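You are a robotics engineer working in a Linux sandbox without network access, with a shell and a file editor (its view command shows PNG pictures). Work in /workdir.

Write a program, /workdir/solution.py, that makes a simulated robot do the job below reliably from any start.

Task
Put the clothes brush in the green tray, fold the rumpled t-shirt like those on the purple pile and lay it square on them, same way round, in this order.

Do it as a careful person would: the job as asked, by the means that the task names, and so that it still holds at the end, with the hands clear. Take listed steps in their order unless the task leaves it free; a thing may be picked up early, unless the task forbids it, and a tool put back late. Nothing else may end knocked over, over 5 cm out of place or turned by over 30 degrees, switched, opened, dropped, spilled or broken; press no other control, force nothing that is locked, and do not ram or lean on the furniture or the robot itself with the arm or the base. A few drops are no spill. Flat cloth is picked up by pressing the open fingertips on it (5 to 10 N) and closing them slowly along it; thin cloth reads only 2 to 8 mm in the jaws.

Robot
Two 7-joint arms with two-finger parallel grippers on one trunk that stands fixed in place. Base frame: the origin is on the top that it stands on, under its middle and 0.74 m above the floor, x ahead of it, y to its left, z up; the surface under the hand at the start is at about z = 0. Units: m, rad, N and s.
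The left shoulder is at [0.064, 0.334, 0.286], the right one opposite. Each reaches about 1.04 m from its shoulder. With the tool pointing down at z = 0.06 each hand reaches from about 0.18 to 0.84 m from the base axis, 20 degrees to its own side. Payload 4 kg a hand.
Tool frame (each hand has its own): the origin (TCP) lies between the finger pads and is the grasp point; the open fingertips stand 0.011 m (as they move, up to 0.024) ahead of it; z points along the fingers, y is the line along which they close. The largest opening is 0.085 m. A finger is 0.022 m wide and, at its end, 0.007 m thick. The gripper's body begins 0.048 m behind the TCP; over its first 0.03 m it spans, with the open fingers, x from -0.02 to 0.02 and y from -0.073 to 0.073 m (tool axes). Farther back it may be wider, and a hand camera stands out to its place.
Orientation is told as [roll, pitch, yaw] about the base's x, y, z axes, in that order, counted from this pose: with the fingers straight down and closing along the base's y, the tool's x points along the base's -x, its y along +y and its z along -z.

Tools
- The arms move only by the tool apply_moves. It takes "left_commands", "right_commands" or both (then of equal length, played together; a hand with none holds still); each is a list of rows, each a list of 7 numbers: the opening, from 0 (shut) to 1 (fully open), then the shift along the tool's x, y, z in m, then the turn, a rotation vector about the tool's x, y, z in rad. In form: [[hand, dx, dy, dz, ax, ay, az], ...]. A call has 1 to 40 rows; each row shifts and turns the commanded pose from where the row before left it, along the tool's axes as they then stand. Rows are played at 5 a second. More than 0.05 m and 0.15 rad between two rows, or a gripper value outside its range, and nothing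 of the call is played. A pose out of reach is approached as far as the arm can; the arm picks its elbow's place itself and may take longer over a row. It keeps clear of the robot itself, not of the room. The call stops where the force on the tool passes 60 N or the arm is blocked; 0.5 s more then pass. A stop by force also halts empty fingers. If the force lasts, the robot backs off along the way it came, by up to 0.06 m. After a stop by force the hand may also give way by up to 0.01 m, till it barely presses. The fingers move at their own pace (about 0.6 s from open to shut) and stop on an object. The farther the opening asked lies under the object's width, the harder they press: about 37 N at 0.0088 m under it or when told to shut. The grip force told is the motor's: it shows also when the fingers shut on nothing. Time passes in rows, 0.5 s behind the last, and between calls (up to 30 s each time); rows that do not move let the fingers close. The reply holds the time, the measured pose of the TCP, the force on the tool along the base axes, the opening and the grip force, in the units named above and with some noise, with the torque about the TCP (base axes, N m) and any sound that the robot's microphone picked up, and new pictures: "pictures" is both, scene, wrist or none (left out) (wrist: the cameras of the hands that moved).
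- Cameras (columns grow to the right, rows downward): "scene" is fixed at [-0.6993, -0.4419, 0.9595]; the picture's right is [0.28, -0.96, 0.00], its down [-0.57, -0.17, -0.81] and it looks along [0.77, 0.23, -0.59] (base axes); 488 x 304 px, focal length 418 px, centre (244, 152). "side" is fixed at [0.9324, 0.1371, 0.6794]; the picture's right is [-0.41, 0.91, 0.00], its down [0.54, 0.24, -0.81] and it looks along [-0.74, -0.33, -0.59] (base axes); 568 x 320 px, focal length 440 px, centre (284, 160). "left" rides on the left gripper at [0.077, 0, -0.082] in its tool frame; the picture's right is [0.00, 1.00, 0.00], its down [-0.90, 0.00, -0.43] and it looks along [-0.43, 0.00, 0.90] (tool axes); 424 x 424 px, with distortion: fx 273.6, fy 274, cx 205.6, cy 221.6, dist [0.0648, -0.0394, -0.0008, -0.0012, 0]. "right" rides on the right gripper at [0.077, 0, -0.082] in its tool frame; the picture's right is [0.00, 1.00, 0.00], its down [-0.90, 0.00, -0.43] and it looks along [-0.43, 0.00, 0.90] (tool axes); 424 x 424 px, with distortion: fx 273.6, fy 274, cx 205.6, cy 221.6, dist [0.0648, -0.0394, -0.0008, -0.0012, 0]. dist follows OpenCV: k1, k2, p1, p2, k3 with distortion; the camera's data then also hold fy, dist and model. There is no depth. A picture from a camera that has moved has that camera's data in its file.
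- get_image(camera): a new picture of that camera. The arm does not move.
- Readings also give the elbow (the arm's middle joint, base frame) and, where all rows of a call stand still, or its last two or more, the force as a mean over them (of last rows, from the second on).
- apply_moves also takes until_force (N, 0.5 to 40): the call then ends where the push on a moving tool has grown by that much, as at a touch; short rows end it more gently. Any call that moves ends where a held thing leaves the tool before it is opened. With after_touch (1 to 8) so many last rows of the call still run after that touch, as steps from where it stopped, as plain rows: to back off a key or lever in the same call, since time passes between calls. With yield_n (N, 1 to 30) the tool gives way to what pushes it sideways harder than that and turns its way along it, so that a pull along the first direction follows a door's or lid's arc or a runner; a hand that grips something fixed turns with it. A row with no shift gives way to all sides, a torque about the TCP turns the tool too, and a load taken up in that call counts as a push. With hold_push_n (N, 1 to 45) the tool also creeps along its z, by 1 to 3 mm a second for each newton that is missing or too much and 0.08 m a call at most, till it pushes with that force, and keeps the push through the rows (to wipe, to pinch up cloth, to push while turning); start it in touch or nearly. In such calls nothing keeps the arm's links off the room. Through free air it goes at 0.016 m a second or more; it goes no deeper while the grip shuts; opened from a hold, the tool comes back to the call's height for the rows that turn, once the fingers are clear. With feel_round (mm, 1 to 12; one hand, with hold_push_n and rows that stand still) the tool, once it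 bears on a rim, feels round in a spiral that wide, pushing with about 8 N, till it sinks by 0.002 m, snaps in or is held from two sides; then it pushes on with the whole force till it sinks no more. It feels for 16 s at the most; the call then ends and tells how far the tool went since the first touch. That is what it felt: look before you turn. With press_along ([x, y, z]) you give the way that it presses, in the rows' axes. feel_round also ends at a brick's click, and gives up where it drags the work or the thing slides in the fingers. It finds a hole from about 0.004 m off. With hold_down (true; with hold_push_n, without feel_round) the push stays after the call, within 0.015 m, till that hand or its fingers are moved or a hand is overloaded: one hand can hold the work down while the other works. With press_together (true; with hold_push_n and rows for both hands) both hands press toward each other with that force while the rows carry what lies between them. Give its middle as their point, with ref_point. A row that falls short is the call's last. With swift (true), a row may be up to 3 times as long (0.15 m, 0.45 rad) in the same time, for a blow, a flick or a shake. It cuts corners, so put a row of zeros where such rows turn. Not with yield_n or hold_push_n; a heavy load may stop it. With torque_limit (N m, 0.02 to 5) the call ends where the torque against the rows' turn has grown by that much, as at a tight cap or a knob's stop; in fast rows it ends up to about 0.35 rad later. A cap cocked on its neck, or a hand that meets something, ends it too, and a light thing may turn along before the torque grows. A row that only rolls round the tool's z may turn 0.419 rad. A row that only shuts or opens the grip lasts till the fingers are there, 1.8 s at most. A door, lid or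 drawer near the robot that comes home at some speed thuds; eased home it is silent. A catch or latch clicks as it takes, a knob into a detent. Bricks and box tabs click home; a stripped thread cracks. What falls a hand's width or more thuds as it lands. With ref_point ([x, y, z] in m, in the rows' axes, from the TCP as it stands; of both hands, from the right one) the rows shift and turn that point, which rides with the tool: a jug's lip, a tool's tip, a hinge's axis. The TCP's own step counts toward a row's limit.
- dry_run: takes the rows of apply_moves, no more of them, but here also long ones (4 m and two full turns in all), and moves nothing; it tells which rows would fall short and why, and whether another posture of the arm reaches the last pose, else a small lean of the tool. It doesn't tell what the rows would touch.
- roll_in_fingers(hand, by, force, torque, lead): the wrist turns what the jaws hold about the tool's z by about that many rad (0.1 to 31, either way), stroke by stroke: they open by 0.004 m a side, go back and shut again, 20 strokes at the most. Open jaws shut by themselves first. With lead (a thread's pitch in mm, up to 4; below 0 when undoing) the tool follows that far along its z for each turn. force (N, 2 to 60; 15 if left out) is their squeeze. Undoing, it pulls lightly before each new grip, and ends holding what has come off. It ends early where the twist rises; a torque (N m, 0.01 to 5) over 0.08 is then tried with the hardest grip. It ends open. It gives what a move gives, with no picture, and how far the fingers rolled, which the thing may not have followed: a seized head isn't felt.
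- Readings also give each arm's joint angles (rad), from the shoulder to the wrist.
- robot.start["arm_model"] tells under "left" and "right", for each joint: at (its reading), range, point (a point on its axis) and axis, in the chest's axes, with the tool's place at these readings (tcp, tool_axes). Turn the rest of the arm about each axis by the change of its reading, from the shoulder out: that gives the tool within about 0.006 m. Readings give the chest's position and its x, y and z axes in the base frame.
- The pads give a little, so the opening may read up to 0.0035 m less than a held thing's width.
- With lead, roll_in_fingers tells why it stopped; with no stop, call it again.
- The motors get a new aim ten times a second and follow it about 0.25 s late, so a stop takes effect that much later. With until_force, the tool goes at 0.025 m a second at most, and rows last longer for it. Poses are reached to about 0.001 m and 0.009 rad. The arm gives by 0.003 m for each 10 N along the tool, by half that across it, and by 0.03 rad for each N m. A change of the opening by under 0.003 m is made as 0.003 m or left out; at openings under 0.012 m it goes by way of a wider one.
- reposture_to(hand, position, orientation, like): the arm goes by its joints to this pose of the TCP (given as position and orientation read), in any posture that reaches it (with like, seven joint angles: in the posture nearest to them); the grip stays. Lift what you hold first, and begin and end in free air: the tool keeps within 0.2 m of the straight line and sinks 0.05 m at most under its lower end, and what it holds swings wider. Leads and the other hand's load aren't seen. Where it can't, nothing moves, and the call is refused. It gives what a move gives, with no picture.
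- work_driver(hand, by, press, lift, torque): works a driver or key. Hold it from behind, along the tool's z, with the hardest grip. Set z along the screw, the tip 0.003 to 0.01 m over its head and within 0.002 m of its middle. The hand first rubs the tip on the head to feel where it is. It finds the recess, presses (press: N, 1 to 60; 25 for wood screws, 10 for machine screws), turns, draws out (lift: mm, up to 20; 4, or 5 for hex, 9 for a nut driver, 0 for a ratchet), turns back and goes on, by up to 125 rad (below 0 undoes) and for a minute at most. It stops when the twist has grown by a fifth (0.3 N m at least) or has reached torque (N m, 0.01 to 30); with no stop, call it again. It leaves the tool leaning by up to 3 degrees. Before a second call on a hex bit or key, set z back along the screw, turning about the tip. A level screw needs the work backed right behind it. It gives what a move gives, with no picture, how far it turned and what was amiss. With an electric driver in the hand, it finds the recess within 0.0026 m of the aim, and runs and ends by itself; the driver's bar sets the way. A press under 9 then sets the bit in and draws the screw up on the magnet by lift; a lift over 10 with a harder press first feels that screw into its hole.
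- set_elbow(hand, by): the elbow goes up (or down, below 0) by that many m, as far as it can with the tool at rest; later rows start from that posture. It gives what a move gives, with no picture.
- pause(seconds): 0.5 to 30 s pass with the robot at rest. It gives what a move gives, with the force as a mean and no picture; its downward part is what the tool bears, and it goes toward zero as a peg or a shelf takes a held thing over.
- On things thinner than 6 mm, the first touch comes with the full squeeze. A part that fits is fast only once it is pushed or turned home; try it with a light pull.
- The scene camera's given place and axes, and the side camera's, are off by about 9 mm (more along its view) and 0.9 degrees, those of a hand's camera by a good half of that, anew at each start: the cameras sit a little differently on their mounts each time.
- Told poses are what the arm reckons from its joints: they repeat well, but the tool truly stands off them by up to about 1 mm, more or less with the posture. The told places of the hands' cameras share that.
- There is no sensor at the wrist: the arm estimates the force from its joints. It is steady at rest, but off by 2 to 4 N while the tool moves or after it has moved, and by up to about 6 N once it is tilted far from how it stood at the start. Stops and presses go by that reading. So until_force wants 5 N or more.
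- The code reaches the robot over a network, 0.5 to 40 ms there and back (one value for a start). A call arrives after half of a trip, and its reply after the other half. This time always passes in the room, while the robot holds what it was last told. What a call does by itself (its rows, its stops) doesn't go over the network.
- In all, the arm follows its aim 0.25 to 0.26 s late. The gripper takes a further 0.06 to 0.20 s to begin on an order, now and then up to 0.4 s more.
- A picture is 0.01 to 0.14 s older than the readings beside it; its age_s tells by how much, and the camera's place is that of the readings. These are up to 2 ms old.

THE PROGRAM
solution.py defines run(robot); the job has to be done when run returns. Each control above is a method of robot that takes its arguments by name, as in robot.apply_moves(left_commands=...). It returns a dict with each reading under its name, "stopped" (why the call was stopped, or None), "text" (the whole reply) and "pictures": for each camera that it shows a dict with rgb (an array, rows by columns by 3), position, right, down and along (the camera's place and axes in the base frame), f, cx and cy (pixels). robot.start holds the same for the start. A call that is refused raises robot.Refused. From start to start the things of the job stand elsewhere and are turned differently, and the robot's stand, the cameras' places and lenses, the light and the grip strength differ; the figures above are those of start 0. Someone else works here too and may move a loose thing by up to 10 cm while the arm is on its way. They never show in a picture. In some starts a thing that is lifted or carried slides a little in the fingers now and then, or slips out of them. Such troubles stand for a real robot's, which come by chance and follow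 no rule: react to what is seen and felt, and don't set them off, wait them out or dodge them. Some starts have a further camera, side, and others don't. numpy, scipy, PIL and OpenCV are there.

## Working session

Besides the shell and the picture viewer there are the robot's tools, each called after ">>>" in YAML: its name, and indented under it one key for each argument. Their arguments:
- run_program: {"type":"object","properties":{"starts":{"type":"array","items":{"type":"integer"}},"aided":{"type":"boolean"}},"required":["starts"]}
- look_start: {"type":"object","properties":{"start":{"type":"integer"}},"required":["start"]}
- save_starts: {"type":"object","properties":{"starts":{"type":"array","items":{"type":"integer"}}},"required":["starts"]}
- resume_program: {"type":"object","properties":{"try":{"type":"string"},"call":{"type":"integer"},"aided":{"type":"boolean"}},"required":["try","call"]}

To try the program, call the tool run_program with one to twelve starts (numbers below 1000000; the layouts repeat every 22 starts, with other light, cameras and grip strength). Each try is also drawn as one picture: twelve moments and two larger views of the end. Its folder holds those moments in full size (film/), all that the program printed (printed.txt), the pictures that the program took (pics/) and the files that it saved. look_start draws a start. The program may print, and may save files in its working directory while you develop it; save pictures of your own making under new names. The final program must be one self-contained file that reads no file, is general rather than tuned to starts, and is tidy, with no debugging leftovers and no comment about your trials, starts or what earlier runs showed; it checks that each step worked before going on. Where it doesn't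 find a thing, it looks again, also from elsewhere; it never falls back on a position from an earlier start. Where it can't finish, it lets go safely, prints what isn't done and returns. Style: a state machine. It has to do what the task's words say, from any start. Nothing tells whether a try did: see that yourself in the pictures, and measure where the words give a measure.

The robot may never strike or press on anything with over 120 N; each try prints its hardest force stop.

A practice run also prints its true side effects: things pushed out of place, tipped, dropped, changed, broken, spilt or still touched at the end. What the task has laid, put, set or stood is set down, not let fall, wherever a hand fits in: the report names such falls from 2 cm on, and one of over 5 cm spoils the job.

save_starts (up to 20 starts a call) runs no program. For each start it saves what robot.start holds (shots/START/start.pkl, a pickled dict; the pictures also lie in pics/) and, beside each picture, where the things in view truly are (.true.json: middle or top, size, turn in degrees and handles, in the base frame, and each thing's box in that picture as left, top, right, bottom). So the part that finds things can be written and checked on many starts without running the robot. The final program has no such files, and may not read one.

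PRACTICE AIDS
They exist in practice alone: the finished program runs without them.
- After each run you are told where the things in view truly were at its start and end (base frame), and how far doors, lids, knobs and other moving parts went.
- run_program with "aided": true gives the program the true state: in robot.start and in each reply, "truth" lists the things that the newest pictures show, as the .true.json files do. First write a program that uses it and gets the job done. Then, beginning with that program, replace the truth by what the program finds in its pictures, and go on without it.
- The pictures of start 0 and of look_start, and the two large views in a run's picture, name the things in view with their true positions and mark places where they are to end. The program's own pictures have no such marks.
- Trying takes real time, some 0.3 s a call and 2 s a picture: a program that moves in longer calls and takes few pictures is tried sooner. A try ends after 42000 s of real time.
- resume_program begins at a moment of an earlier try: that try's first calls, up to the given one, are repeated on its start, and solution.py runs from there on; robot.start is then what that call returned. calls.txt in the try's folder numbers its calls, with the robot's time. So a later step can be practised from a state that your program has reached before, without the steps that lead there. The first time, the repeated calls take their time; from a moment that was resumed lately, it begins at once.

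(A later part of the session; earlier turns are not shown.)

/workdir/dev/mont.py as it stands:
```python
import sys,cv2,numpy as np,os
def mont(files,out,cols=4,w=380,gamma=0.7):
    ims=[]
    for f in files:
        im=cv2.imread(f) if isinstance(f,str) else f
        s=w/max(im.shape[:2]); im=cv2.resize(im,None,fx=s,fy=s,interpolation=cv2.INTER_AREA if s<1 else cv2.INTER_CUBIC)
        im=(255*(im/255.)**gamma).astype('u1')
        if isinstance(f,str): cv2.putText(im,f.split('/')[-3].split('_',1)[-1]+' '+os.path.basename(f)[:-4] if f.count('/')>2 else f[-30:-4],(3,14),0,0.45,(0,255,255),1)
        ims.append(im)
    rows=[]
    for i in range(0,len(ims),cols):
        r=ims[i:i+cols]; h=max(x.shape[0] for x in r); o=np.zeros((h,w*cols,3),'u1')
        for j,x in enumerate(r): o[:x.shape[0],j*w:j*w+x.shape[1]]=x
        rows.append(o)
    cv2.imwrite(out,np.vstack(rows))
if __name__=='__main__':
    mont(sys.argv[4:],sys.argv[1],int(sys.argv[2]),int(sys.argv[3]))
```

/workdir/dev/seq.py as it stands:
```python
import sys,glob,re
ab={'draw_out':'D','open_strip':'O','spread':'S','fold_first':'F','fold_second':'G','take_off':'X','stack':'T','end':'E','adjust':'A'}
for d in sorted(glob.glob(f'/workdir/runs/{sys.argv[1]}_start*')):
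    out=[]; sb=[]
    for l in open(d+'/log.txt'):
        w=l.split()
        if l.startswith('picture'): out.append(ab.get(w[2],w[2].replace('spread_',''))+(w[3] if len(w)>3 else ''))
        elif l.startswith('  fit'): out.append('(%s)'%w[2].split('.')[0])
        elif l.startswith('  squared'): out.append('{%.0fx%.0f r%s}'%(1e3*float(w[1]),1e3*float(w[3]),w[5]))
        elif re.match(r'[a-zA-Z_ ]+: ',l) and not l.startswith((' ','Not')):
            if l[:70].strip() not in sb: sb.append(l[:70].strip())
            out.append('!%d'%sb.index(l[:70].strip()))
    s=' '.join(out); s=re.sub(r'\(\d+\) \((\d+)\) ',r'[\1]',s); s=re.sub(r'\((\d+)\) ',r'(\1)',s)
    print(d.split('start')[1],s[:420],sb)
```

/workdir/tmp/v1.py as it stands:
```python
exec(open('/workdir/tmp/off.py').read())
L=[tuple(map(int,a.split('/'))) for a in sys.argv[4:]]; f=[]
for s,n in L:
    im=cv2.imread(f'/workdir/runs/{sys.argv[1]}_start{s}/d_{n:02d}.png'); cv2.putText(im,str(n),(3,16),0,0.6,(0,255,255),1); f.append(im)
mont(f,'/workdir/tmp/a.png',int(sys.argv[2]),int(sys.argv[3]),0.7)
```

```bash
cd /workdir; python3 dev/seq.py 032; for s in 155 156 158 159 160 161 162 163 164 165 166 175; do echo "== $s"; grep -E "folded|squared|stack along|aim|Done|Not done" runs/032_start$s/log.txt | cut -c1-150; done; python3 dev/mont.py tmp/a.png 5 340 runs/032_start*/p_*after.png runs/032_start*/f_*after.png
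```

```text
155 [35]D0.9 [27]O1.6 [5]hehe14.3 [14]D0.7 [26]D0.7 [25]O1.4 [3]slsl13.6 [6]slsl15.6 [7]hehe17.0 (13)shsh13.0 [9]hehe13.2 [10]hehe15.7 !0 [32]D0.8 [24]D0.7 [29]D0.6 [26]D0.5 [22]O1.4 [10]hesl17.5 (10)hehe13.5 [9]shsh15.1 (11)hehe11.9 [8]shsh13.3 [12]hehe13.1 [11]hehe14.4 F5.6 G1.0 {428x163 r5/-4} T2.5 ['spread: the cloth is not in the fingers']
156 [32]D0.7 [27]D0.5 [27]O1.4 [23]D1.2 [24]O1.4 [3]shsh16.5 [9]hehe16.9 [10]slhe17.7 F6.5 G1.1 {428x169 r7/-7} T3.8 []
158 [31]D0.7 [20]O1.2 [9]shsh10.8 [11]hehe8.3 [16]D0.6 [28]D0.9 [20]O1.5 [4]slsl11.2 [4]hehe11.2 [12]hehe16.9 (22)shsh11.7 [14]hehe10.3 F4.8 G0.3 {437x160 r4/-3} T4.5 []
159 [32]D0.9 [18]O3.3 [6]hehe18.0 [12]shsh15.6 [17]D0.8 [22]O3.9 [7]slsl18.1 [5]hehe16.6 (8)shsh16.3 [12]hehe19.1 [13]hesl16.8 [9]hehe12.5 [16]D0.9 [24]D1.0 [28]D0.9 [21]O3.2 !0 [37]D0.9 !1 [32]D0.7 [31]D0.9 [27]O3.6 [13]shsh15.6 [15]hehe18.4 [13]hehe21.1 !2 [32]D0.8 [29]D0.9 [24]D0.8 [22]O3.7 [7]shsh16.8 F5.5 G0.7 {425x159 r6/-6} T2.5 ['open_strip: the cloth is not in the fingers', 'draw_out: stopped in row 6 (right hand): the held thing left the tool;', 'spread: stopped in row 10 (left hand): the held thing left the tool; t']
160 [32]D0.9 [26]D1.0 [29]O2.3 [23]D0.9 [13]slsl23.3 [12]hesl22.5 [17]D0.6 [24]O2.2 [32]D0.8 [27]O2.2 [4]hesl20.6 [9]hesl22.1 [12]slsl25.5 [4]hehe19.8 (13)hehe21.4 F10.2 bad !0 [3]hesl20.2 [8]hehe21.9 [17]D1.1 [26]D0.7 [24]O2.5 [14]hesl22.9 (13)hesl23.6 [8]slsl26.5 [3]slsl21.8 [4]hehe21.6 (11)shsh19.4 (14)shsh21.7 (18)shsh22.8 F14.7 G1.1 ['Spreading the shirt again: the second side cannot be reached']
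161 [32]D0.9 [29]D0.7 [29]D0.6 [28]D0.7 [26]O1.6 [2]shsh13.7 [10]hesl10.7 F5.4 G0.7 {430x162 r4/-3} T3.1 []
162 [32]D1.2 [25]D0.8 [31]D0.9 [25]O4.8 [5]hehe16.2 [14]shsh13.3 [11]hehe11.2 F9.6 G0.5 {427x165 r4/-15} T3.8 []
163 [35]D0.9 [25]D0.9 [25]D0.9 [28]O3.2 [9]hesl15.2 [13]shsh13.4 [13]hehe17.2 [13]D0.8 [24]D0.9 [29]D0.9 [23]D0.9 [26]O3.2 [10]shsh14.3 [12]hehe9.7 [12]hehe11.3 F5.2 G0.5 {414x168 r12/-4} T4.7 []
164 [32]D0.6 [34]O2.4 [5]slsl14.2 [4]hehe13.5 (11)hehe11.7 !0 [39]D0.4 [27]D0.6 [30]D0.6 [37]D0.5 [26]D0.5 [22]D0.5 [19]O2.3 [7]slsl15.2 [3]slsl14.8 [4]hehe15.3 F7.0 G0.7 {430x161 r3/-6} T4.0 ['spread: the cloth is not in the fingers']
165 [32]D0.9 [27]O1.6 [16]D0.7 [25]O2.6 [6]slsl15.5 [4]hehe17.8 [6]shsh16.5 (10)shsh17.0 [11]hehe17.2 F6.9 G0.5 {430x169 r6/-8} T2.9 []
166 [32]D0.9 [30]D0.7 [22]O2.2 [3]shsh20.9 !0 [27]D0.9 !1 [28]D0.9 [26]D0.8 [29]D0.7 [31]D0.8 [26]D0.6 [21]O2.8 [7]slsl21.2 [5]hehe21.6 (9)hehe20.3 !2 [24]D1.2 [22]O2.6 [5]hesl24.2 [12]hesl22.8 [11]slsl33.3 [8]hehe24.4 (13)shsh20.9 [11]hesl23.8 (7)hehe20.4 F8.1 !3 !4 [39]D1.0 [29]D0.7 [12]slsl20.8 [5]slsl22.5 [4]hehe22.9 (10)shsh19.4 [14]hehe23.1 !0 !5 ['spread: stopped in row 3 (right hand): the held thing left the tool; t', 'draw_out: stopped in row 3 (right hand): the held thing left the tool;', 'spread: stopped in row 3 (left hand): the held thing left the tool; th', 'fold_first: a pose was out of reach', 'letting go: a move was refused (row 1 steps farther than a row can; no', 'letting go: a pose was out of reach']
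175 [32]D1.0 [32]O1.1 [7]slhe11.7 [6]shsh11.0 [6]hehe8.8 F4.4 G0.3 {425x158 r3/-7} T3.5 []
== 155
  aim (0.001,-0.001)
  folded True -1 [91 84 85 86 84] [159 157 157 223 201] y -7 424 print (-0.007,0.278)
  squared 0.428 x 0.163 ragged 5/-4 turn -0.3 widths [162 159 160 158 160] print (0.073,0.003)
  stack along -123 113 across -92 104 print (0.003,0.000)
Done.
== 156
  aim (-0.000,0.000)
  folded True 1 [96 89 86 89 87] [157 155 154 234 190] y -7 429 print (0.003,0.278)
  squared 0.428 x 0.169 ragged 7/-7 turn 1.6 widths [169 165 160 162 158] print (0.071,0.003)
  stack along -107 125 across -98 92 print (0.017,0.001)
Done.
== 158
  aim (-0.001,-0.001)
  folded True 1 [79 75 80 90 94] [156 157 155 221 202] y -8 430 print (0.002,0.277)
  squared 0.437 x 0.160 ragged 4/-3 turn -3.0 widths [160 154 151 153 154] print (0.071,0.006)
  stack along -116 118 across -108 96 print (0.009,-0.007)
Done.
== 159
  aim (-0.000,-0.000)
  folded True 1 [85 76 71 72 68] [155 157 155 232 182] y -3 424 print (0.003,0.284)
  squared 0.425 x 0.159 ragged 6/-6 turn 2.7 widths [159 156 152 149 155] print (0.078,-0.005)
Not done: lay it on the pile
== 160
  aim (0.003,-0.002)
  folded True -1 [79 69 78 82 88] [156 158 154 234 194] y -2 421 print (-0.007,0.267)
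  folded True 1 [77 72 69 64 72] [155 158 156 229 191] y -5 427 print (-0.003,0.284)
Not done: fold the t-shirt; lay it on the pile
== 161
  aim (0.002,-0.003)
  folded True -1 [75 73 71 72 80] [157 156 159 231 208] y -8 428 print (0.000,0.277)
  squared 0.430 x 0.162 ragged 4/-3 turn -0.0 widths [162 154 146 145 148] print (0.071,0.002)
  stack along -112 120 across -115 84 print (0.012,-0.014)
Done.
== 162
  aim (0.001,0.000)
  folded True 1 [93 69 81 81 81] [160 153 156 233 191] y -4 422 print (-0.003,0.283)
  squared 0.427 x 0.165 ragged 4/-15 turn 1.5 widths [168 148 152 144 140] print (0.075,0.001)
  stack along -112 121 across -106 91 print (0.010,0.004)
Done.
== 163
  aim (0.001,0.002)
  folded True 1 [70 65 64 65 70] [155 157 157 235 191] y 9 420 print (-0.003,0.278)
  squared 0.414 x 0.168 ragged 12/-4 turn -2.8 widths [161 149 149 144 146] print (0.067,-0.004)
  stack along -103 118 across -95 96 print (0.021,-0.015)
Done.
== 164
  aim (0.001,-0.001)
  folded True 1 [82 77 75 80 86] [152 156 158 230 199] y -10 425 print (-0.001,0.275)
  squared 0.430 x 0.161 ragged 3/-6 turn -0.9 widths [162 157 156 151 151] print (0.074,-0.002)
  stack along -127 110 across -82 117 print (-0.003,0.001)
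Done.
== 165
  aim (-0.001,0.001)
  folded True -1 [74 76 81 89 98] [156 157 157 218 202] y -11 428 print (-0.007,0.282)
  squared 0.430 x 0.169 ragged 6/-8 turn 0.8 widths [163 161 155 152 158] print (0.078,-0.001)
  stack along -126 112 across -118 84 print (0.016,-0.009)
Done.
== 166
  aim (0.001,-0.001)
Not done: fold the t-shirt; lay it on the pile
== 175
  aim (0.000,0.001)
  folded True 1 [90 80 68 75 82] [151 157 161 230 204] y -1 425 print (-0.009,0.276)
  squared 0.425 x 0.158 ragged 3/-7 turn 0.9 widths [156 155 150 144 146] print (0.070,0.003)
  stack along -109 126 across -102 86 print (0.014,0.007)
Done.
```

View /workdir/tmp/a.png

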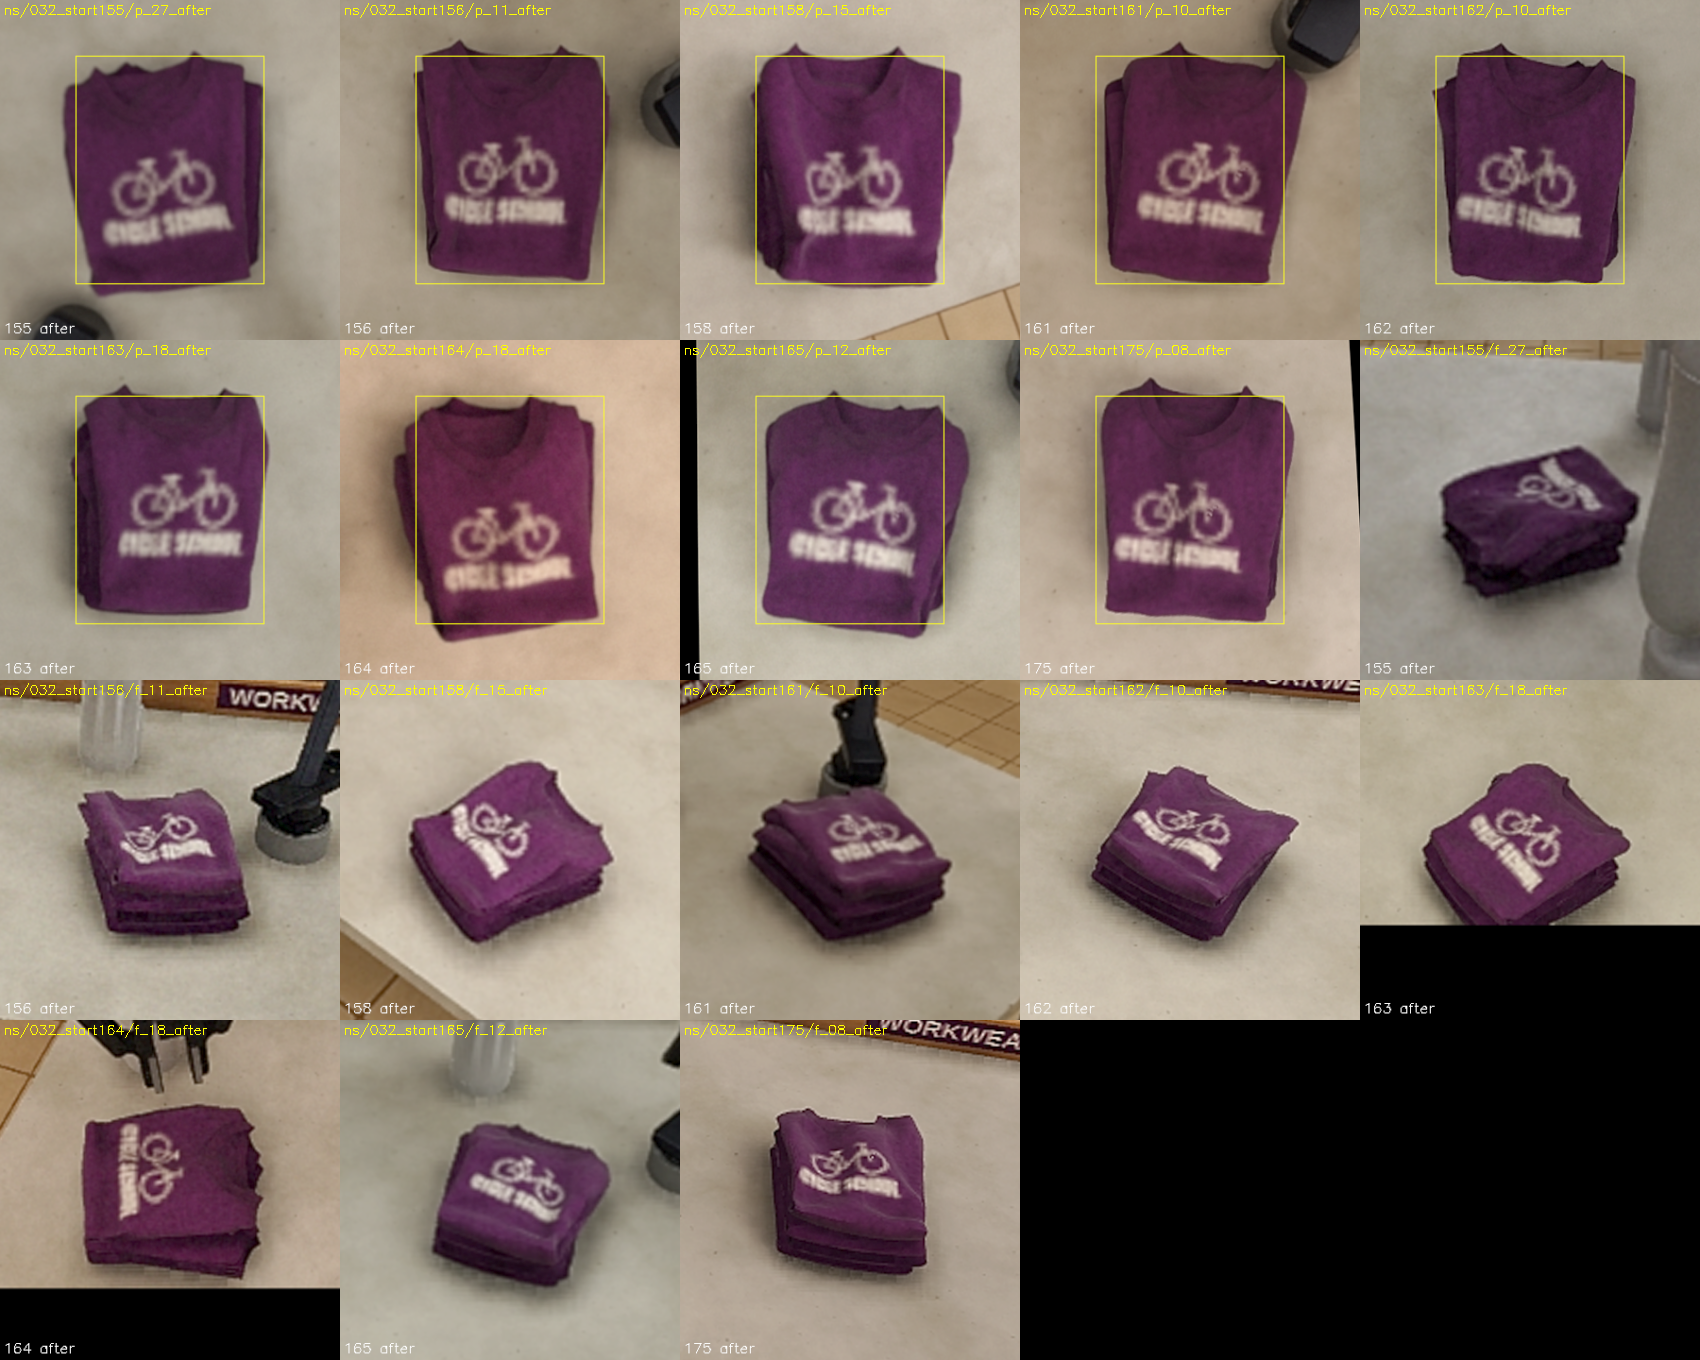

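```bash
cd /workdir; python3 tmp/v1.py 032 7 270 $(for n in $(seq 1 27); do echo 155/$n; done); cp tmp/a.png tmp/b.png; python3 tmp/v1.py 032 7 270 $(for n in $(seq 1 31); do echo 159/$n; done)
```

```text
(no output)
```

View /workdir/tmp/b.png

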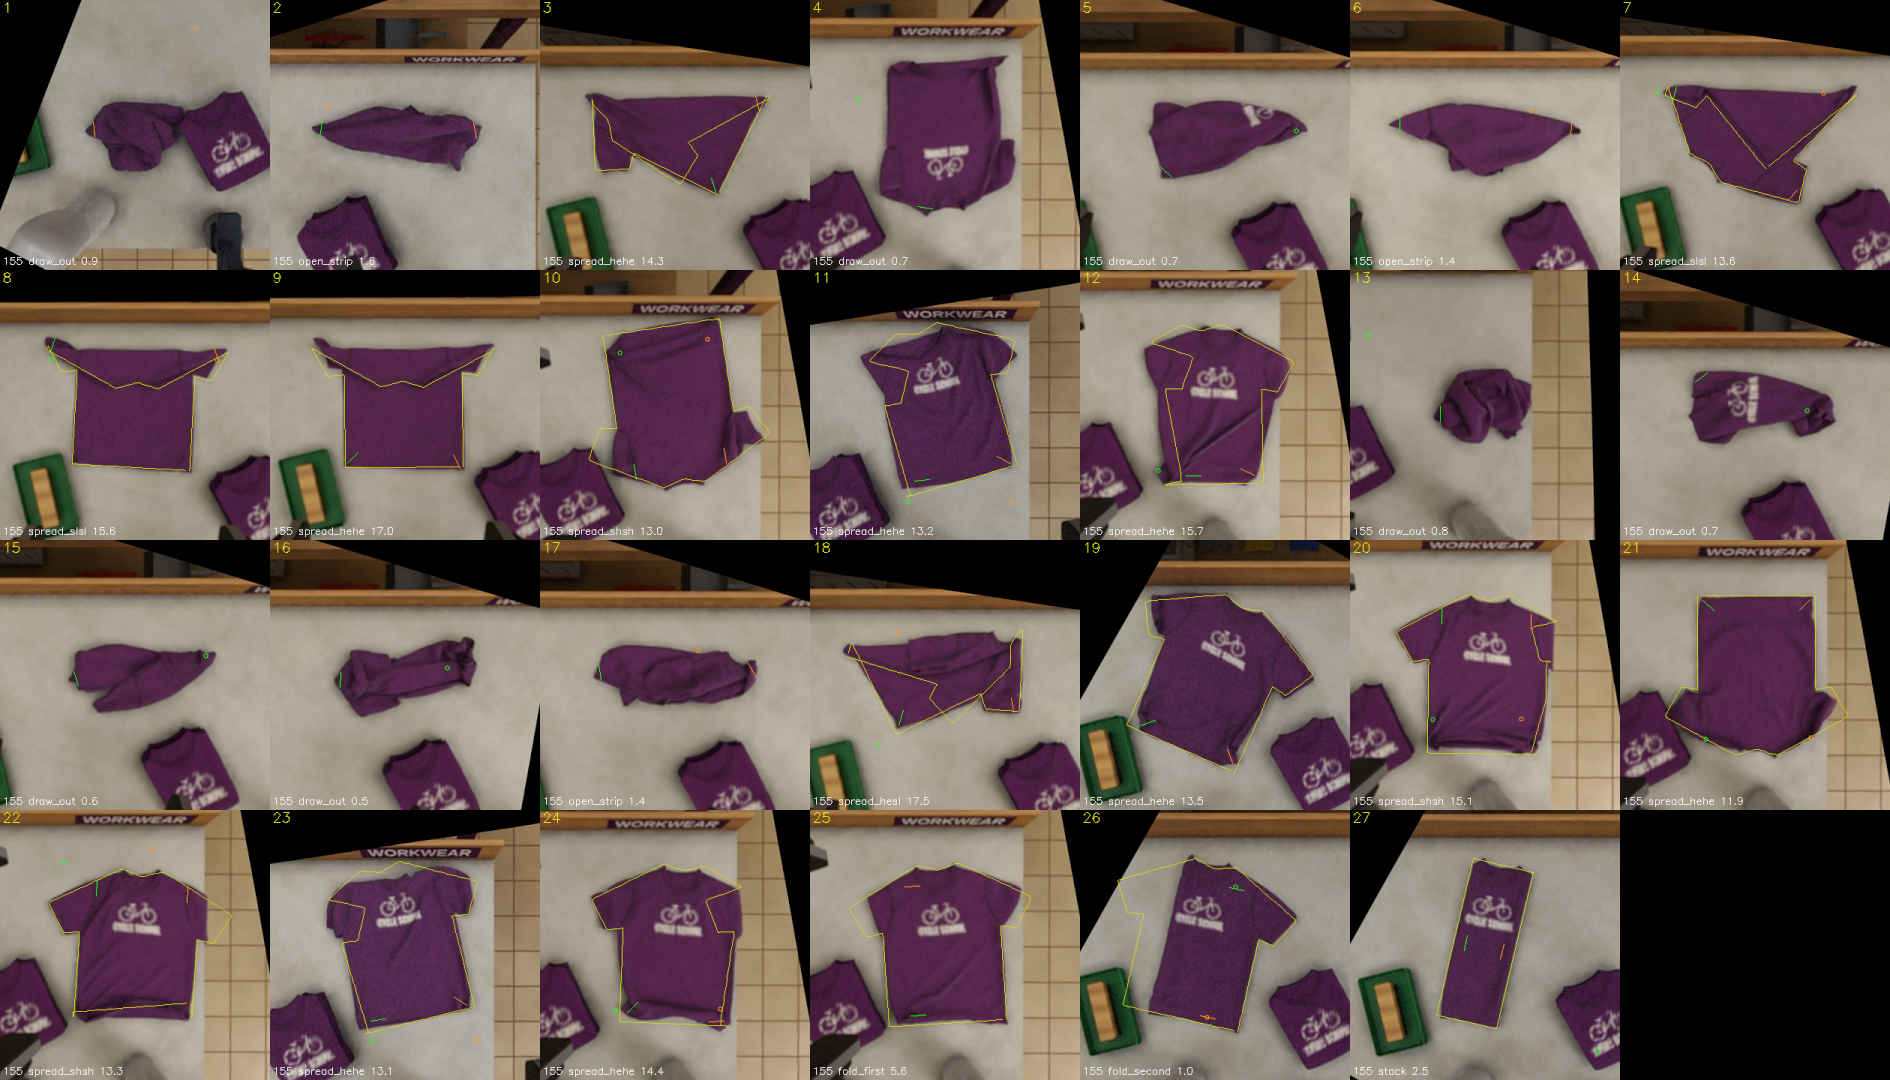

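View /workdir/tmp/a.png

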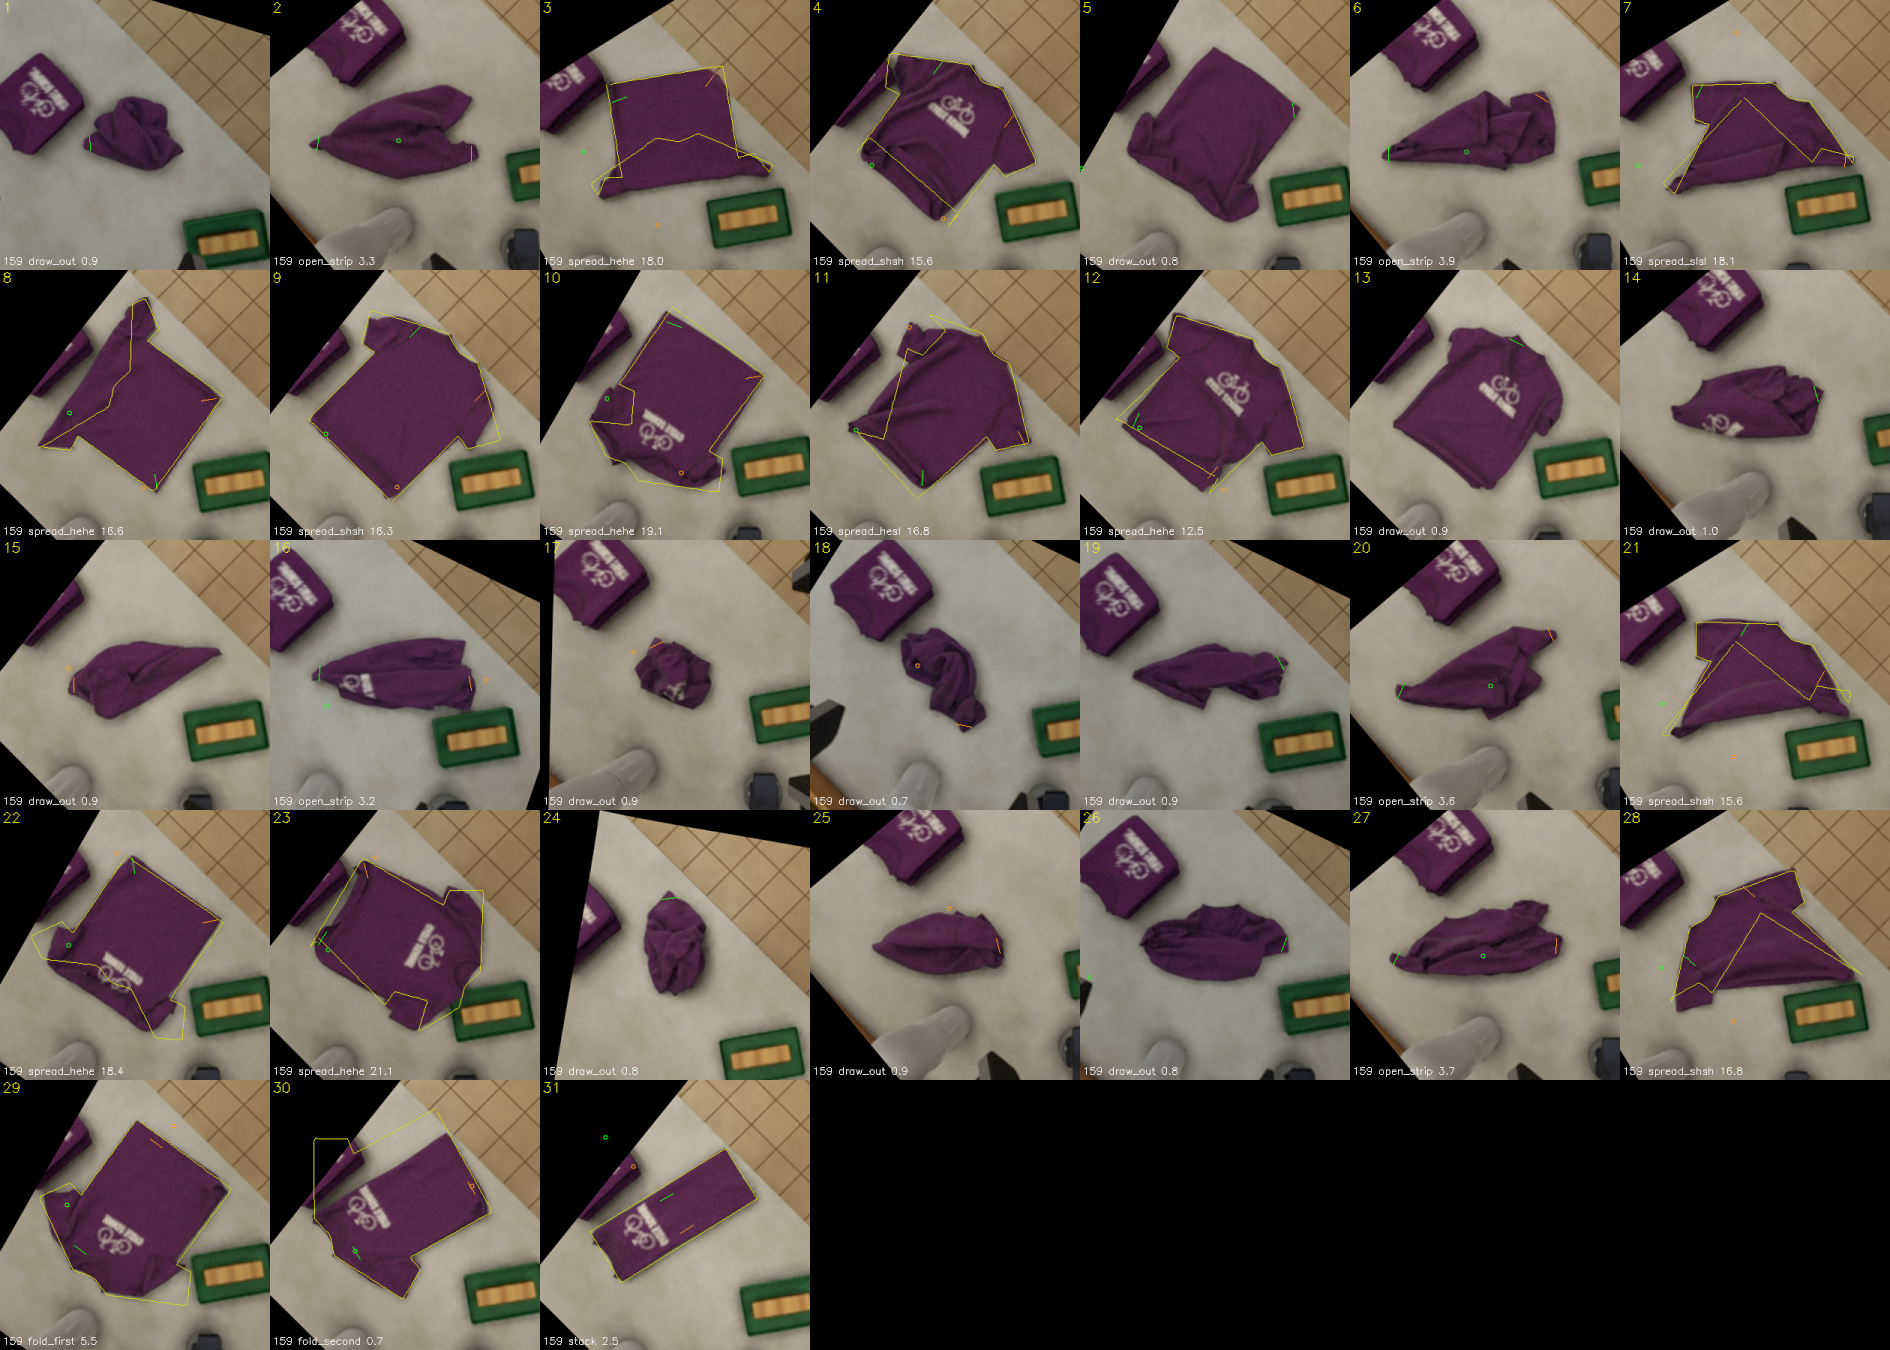

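```bash
cd /workdir; python3 tmp/v1.py 032 8 240 $(for n in $(seq 1 32); do echo 160/$n; done); cp tmp/a.png tmp/b.png; python3 tmp/v1.py 032 8 240 $(for n in $(seq 1 31); do echo 166/$n; done); grep -n -A14 "^== fold_first" runs/032_start166/log.txt | grep -v repost | cut -c1-250 | head -40
```

```text
349:== fold_first t 632.9
350-== make_out t 632.9
351-  fit False 9.8
352-== spread t 632.9
353-  plan left (0.290,-0.227) -> (0.232,-0.219) lean 0.00 max 1.21 end 0.20 cost 20.30
354-  plan right (0.444,-0.443) -> (0.145,-0.489) lean 0.02 max 0.61 end 0.37 cost 20.30
355-picture 14 spread_hehe 20.3
358-   t644.0 +1.3 r1 n1 l [0.290 -0.228 0.134] F[-1 0 -3] w39.6 dq[0.0 -0.0 0.0] r [0.421 -0.439 0.135] F[-1 1 1] w40.0 dq[-0.0 0.0 0.0]  
359-   t645.2 +1.2 r1 n3 l [0.290 -0.227 0.053] F[-0 0 1] w39.6 dq[0.0 -0.0 0.0] r [0.444 -0.444 0.053] F[-1 1 1] w40.0 dq[0.0 -0.0 0.0]  
360-   t646.3 +1.1 r15 n3 l [0.291 -0.228 0.025] F[-1 2 4] w40.0 dq[0.0 -0.0 0.0] r [0.445 -0.443 0.025] F[-0 1 3] w40.0 dq[0.0 -0.0 0.0]  
361-   t653.4 +7.1 r182 n5 l [0.291 -0.229 0.028] F[-0 -0 6] w6.8 dq[0.0 -0.0 0.0] r [0.445 -0.443 0.027] F[-0 1 4] w6.4 dq[0.0 -0.0 0.0]  
362-   t654.6 +1.2 r28 n9 swift l [0.315 -0.216 0.167] F[-1 2 -0] w0.0 dq[-0.0 0.0 -0.0] r [0.463 -0.423 0.167] F[-1 0 1] w4.0 dq[0.1 -0.1 0.1] miss 342 stopped in row 3 (left hand): the held thing left the tool
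363-spread: stopped in row 3 (left hand): the held thing left the tool; the commanded pose is now the measured one
--
578:== fold_first t 1071.4
579-== make_out t 1071.4
580-  fit False 7.8
581-== spread t 1071.4
582-  plan left (0.549,-0.178) -> (0.232,-0.219) lean 0.05 max 1.21 end 0.20 cost 20.44
583-  plan right (0.354,-0.328) -> (0.147,-0.489) lean 0.23 max 0.61 end 0.47 cost 20.44
584-picture 23 spread_hehe 20.4
588-   t1088.6 +1.1 r1 n1 l [0.541 -0.171 0.134] F[-1 1 2] w40.0 dq[0.0 -0.0 0.0] r [0.336 -0.313 0.133] F[-1 -1 1] w39.6 dq[-0.0 0.0 -0.0]  
589-   t1090.5 +1.9 r1 n3 l [0.549 -0.178 0.055] F[-3 3 1] w40.0 dq[0.0 -0.0 0.0] r [0.355 -0.326 0.054] F[-2 -2 2] w39.6 dq[0.0 -0.0 0.0]  
590-   t1092.4 +1.9 r21 n3 l [0.549 -0.178 0.025] F[-1 1 4] w40.0 dq[0.0 -0.0 0.0] r [0.355 -0.326 0.026] F[-0 -2 8] w40.0 dq[0.0 -0.1 0.1]  
591-   t1099.4 +7.0 r136 n5 l [0.547 -0.179 0.026] F[-1 0 4] w2.8 dq[0.0 0.0 -0.0] r [0.357 -0.325 0.028] F[1 1 4] w6.8 dq[0.0 -0.1 0.1]  
592-   t1102.5 +3.1 r53 n9 swift l [0.587 -0.257 0.496] F[-3 1 5] w2.4 dq[-0.1 0.2 -0.1] r [0.409 -0.398 0.501] F[-1 1 0] w6.8 dq[0.1 -0.1 0.0]  
--
603:== fold_first t 1129.8
604-  plan left (0.189,-0.286) -> (0.674,-0.219) lean 0.26 max 0.83 end 0.47 cost 8.11
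605-  plan right (0.501,-0.435) -> (0.431,-0.470) lean 0.26 max 0.65 end 0.33 cost 8.11
606-picture 24 fold_first 8.1
609-   t1141.0 +1.3 r1 n1 l [0.227 -0.278 0.135] F[-1 1 1] w39.6 dq[0.0 -0.0 0.0] r [0.474 -0.422 0.135] F[-0 1 2] w40.8 dq[0.0 -0.0 0.0]  
610-   t1142.2 +1.2 r4 n3 l [0.192 -0.287 0.055] F[-1 0 -1] w39.6 dq[-0.0 0.1 -0.0] r [0.499 -0.434 0.054] F[-1 -1 0] w40.4 dq[0.0 -0.0 0.1]  
611-   t1143.3 +1.1 r17 n3 l [0.192 -0.288 0.026] F[0 2 3] w40.0 dq[-0.0 0.0 -0.0] r [0.500 -0.434 0.027] F[-1 -1 6] w40.8 dq[0.0 -0.1 0.3]  
612-   t1150.7 +7.4 r149 n5 l [0.192 -0.288 0.028] F[1 1 0] w4.0 dq[-0.0 0.0 -0.0] r [0.499 -0.435 0.029] F[-2 -0 6] w6.8 dq[0.0 -0.1 0.3]  
613-   t1155.4 +4.7 r73 n40 l [0.237 -0.127 0.412] F[-0 1 -1] w3.2 dq[0.1 -0.2 0.1] r [0.391 -0.434 0.411] F[-0 -2 -0] w4.4 dq[-0.1 0.0 0.0] miss 334 
614-      ! left hand out of reach, approached as far as the arm can: row 21 (row 21: joint 6 at its end (1 is at the shoulder); short by 0.003 m and 0.052 rad)
615-fold_first: a pose was out of reach
616-   t1156.5 +1.1 r17 n1 r [0.391 -0.435 0.412] F[0 -1 1] w60.0 dq[-0.1 0.0 0.0]  
```

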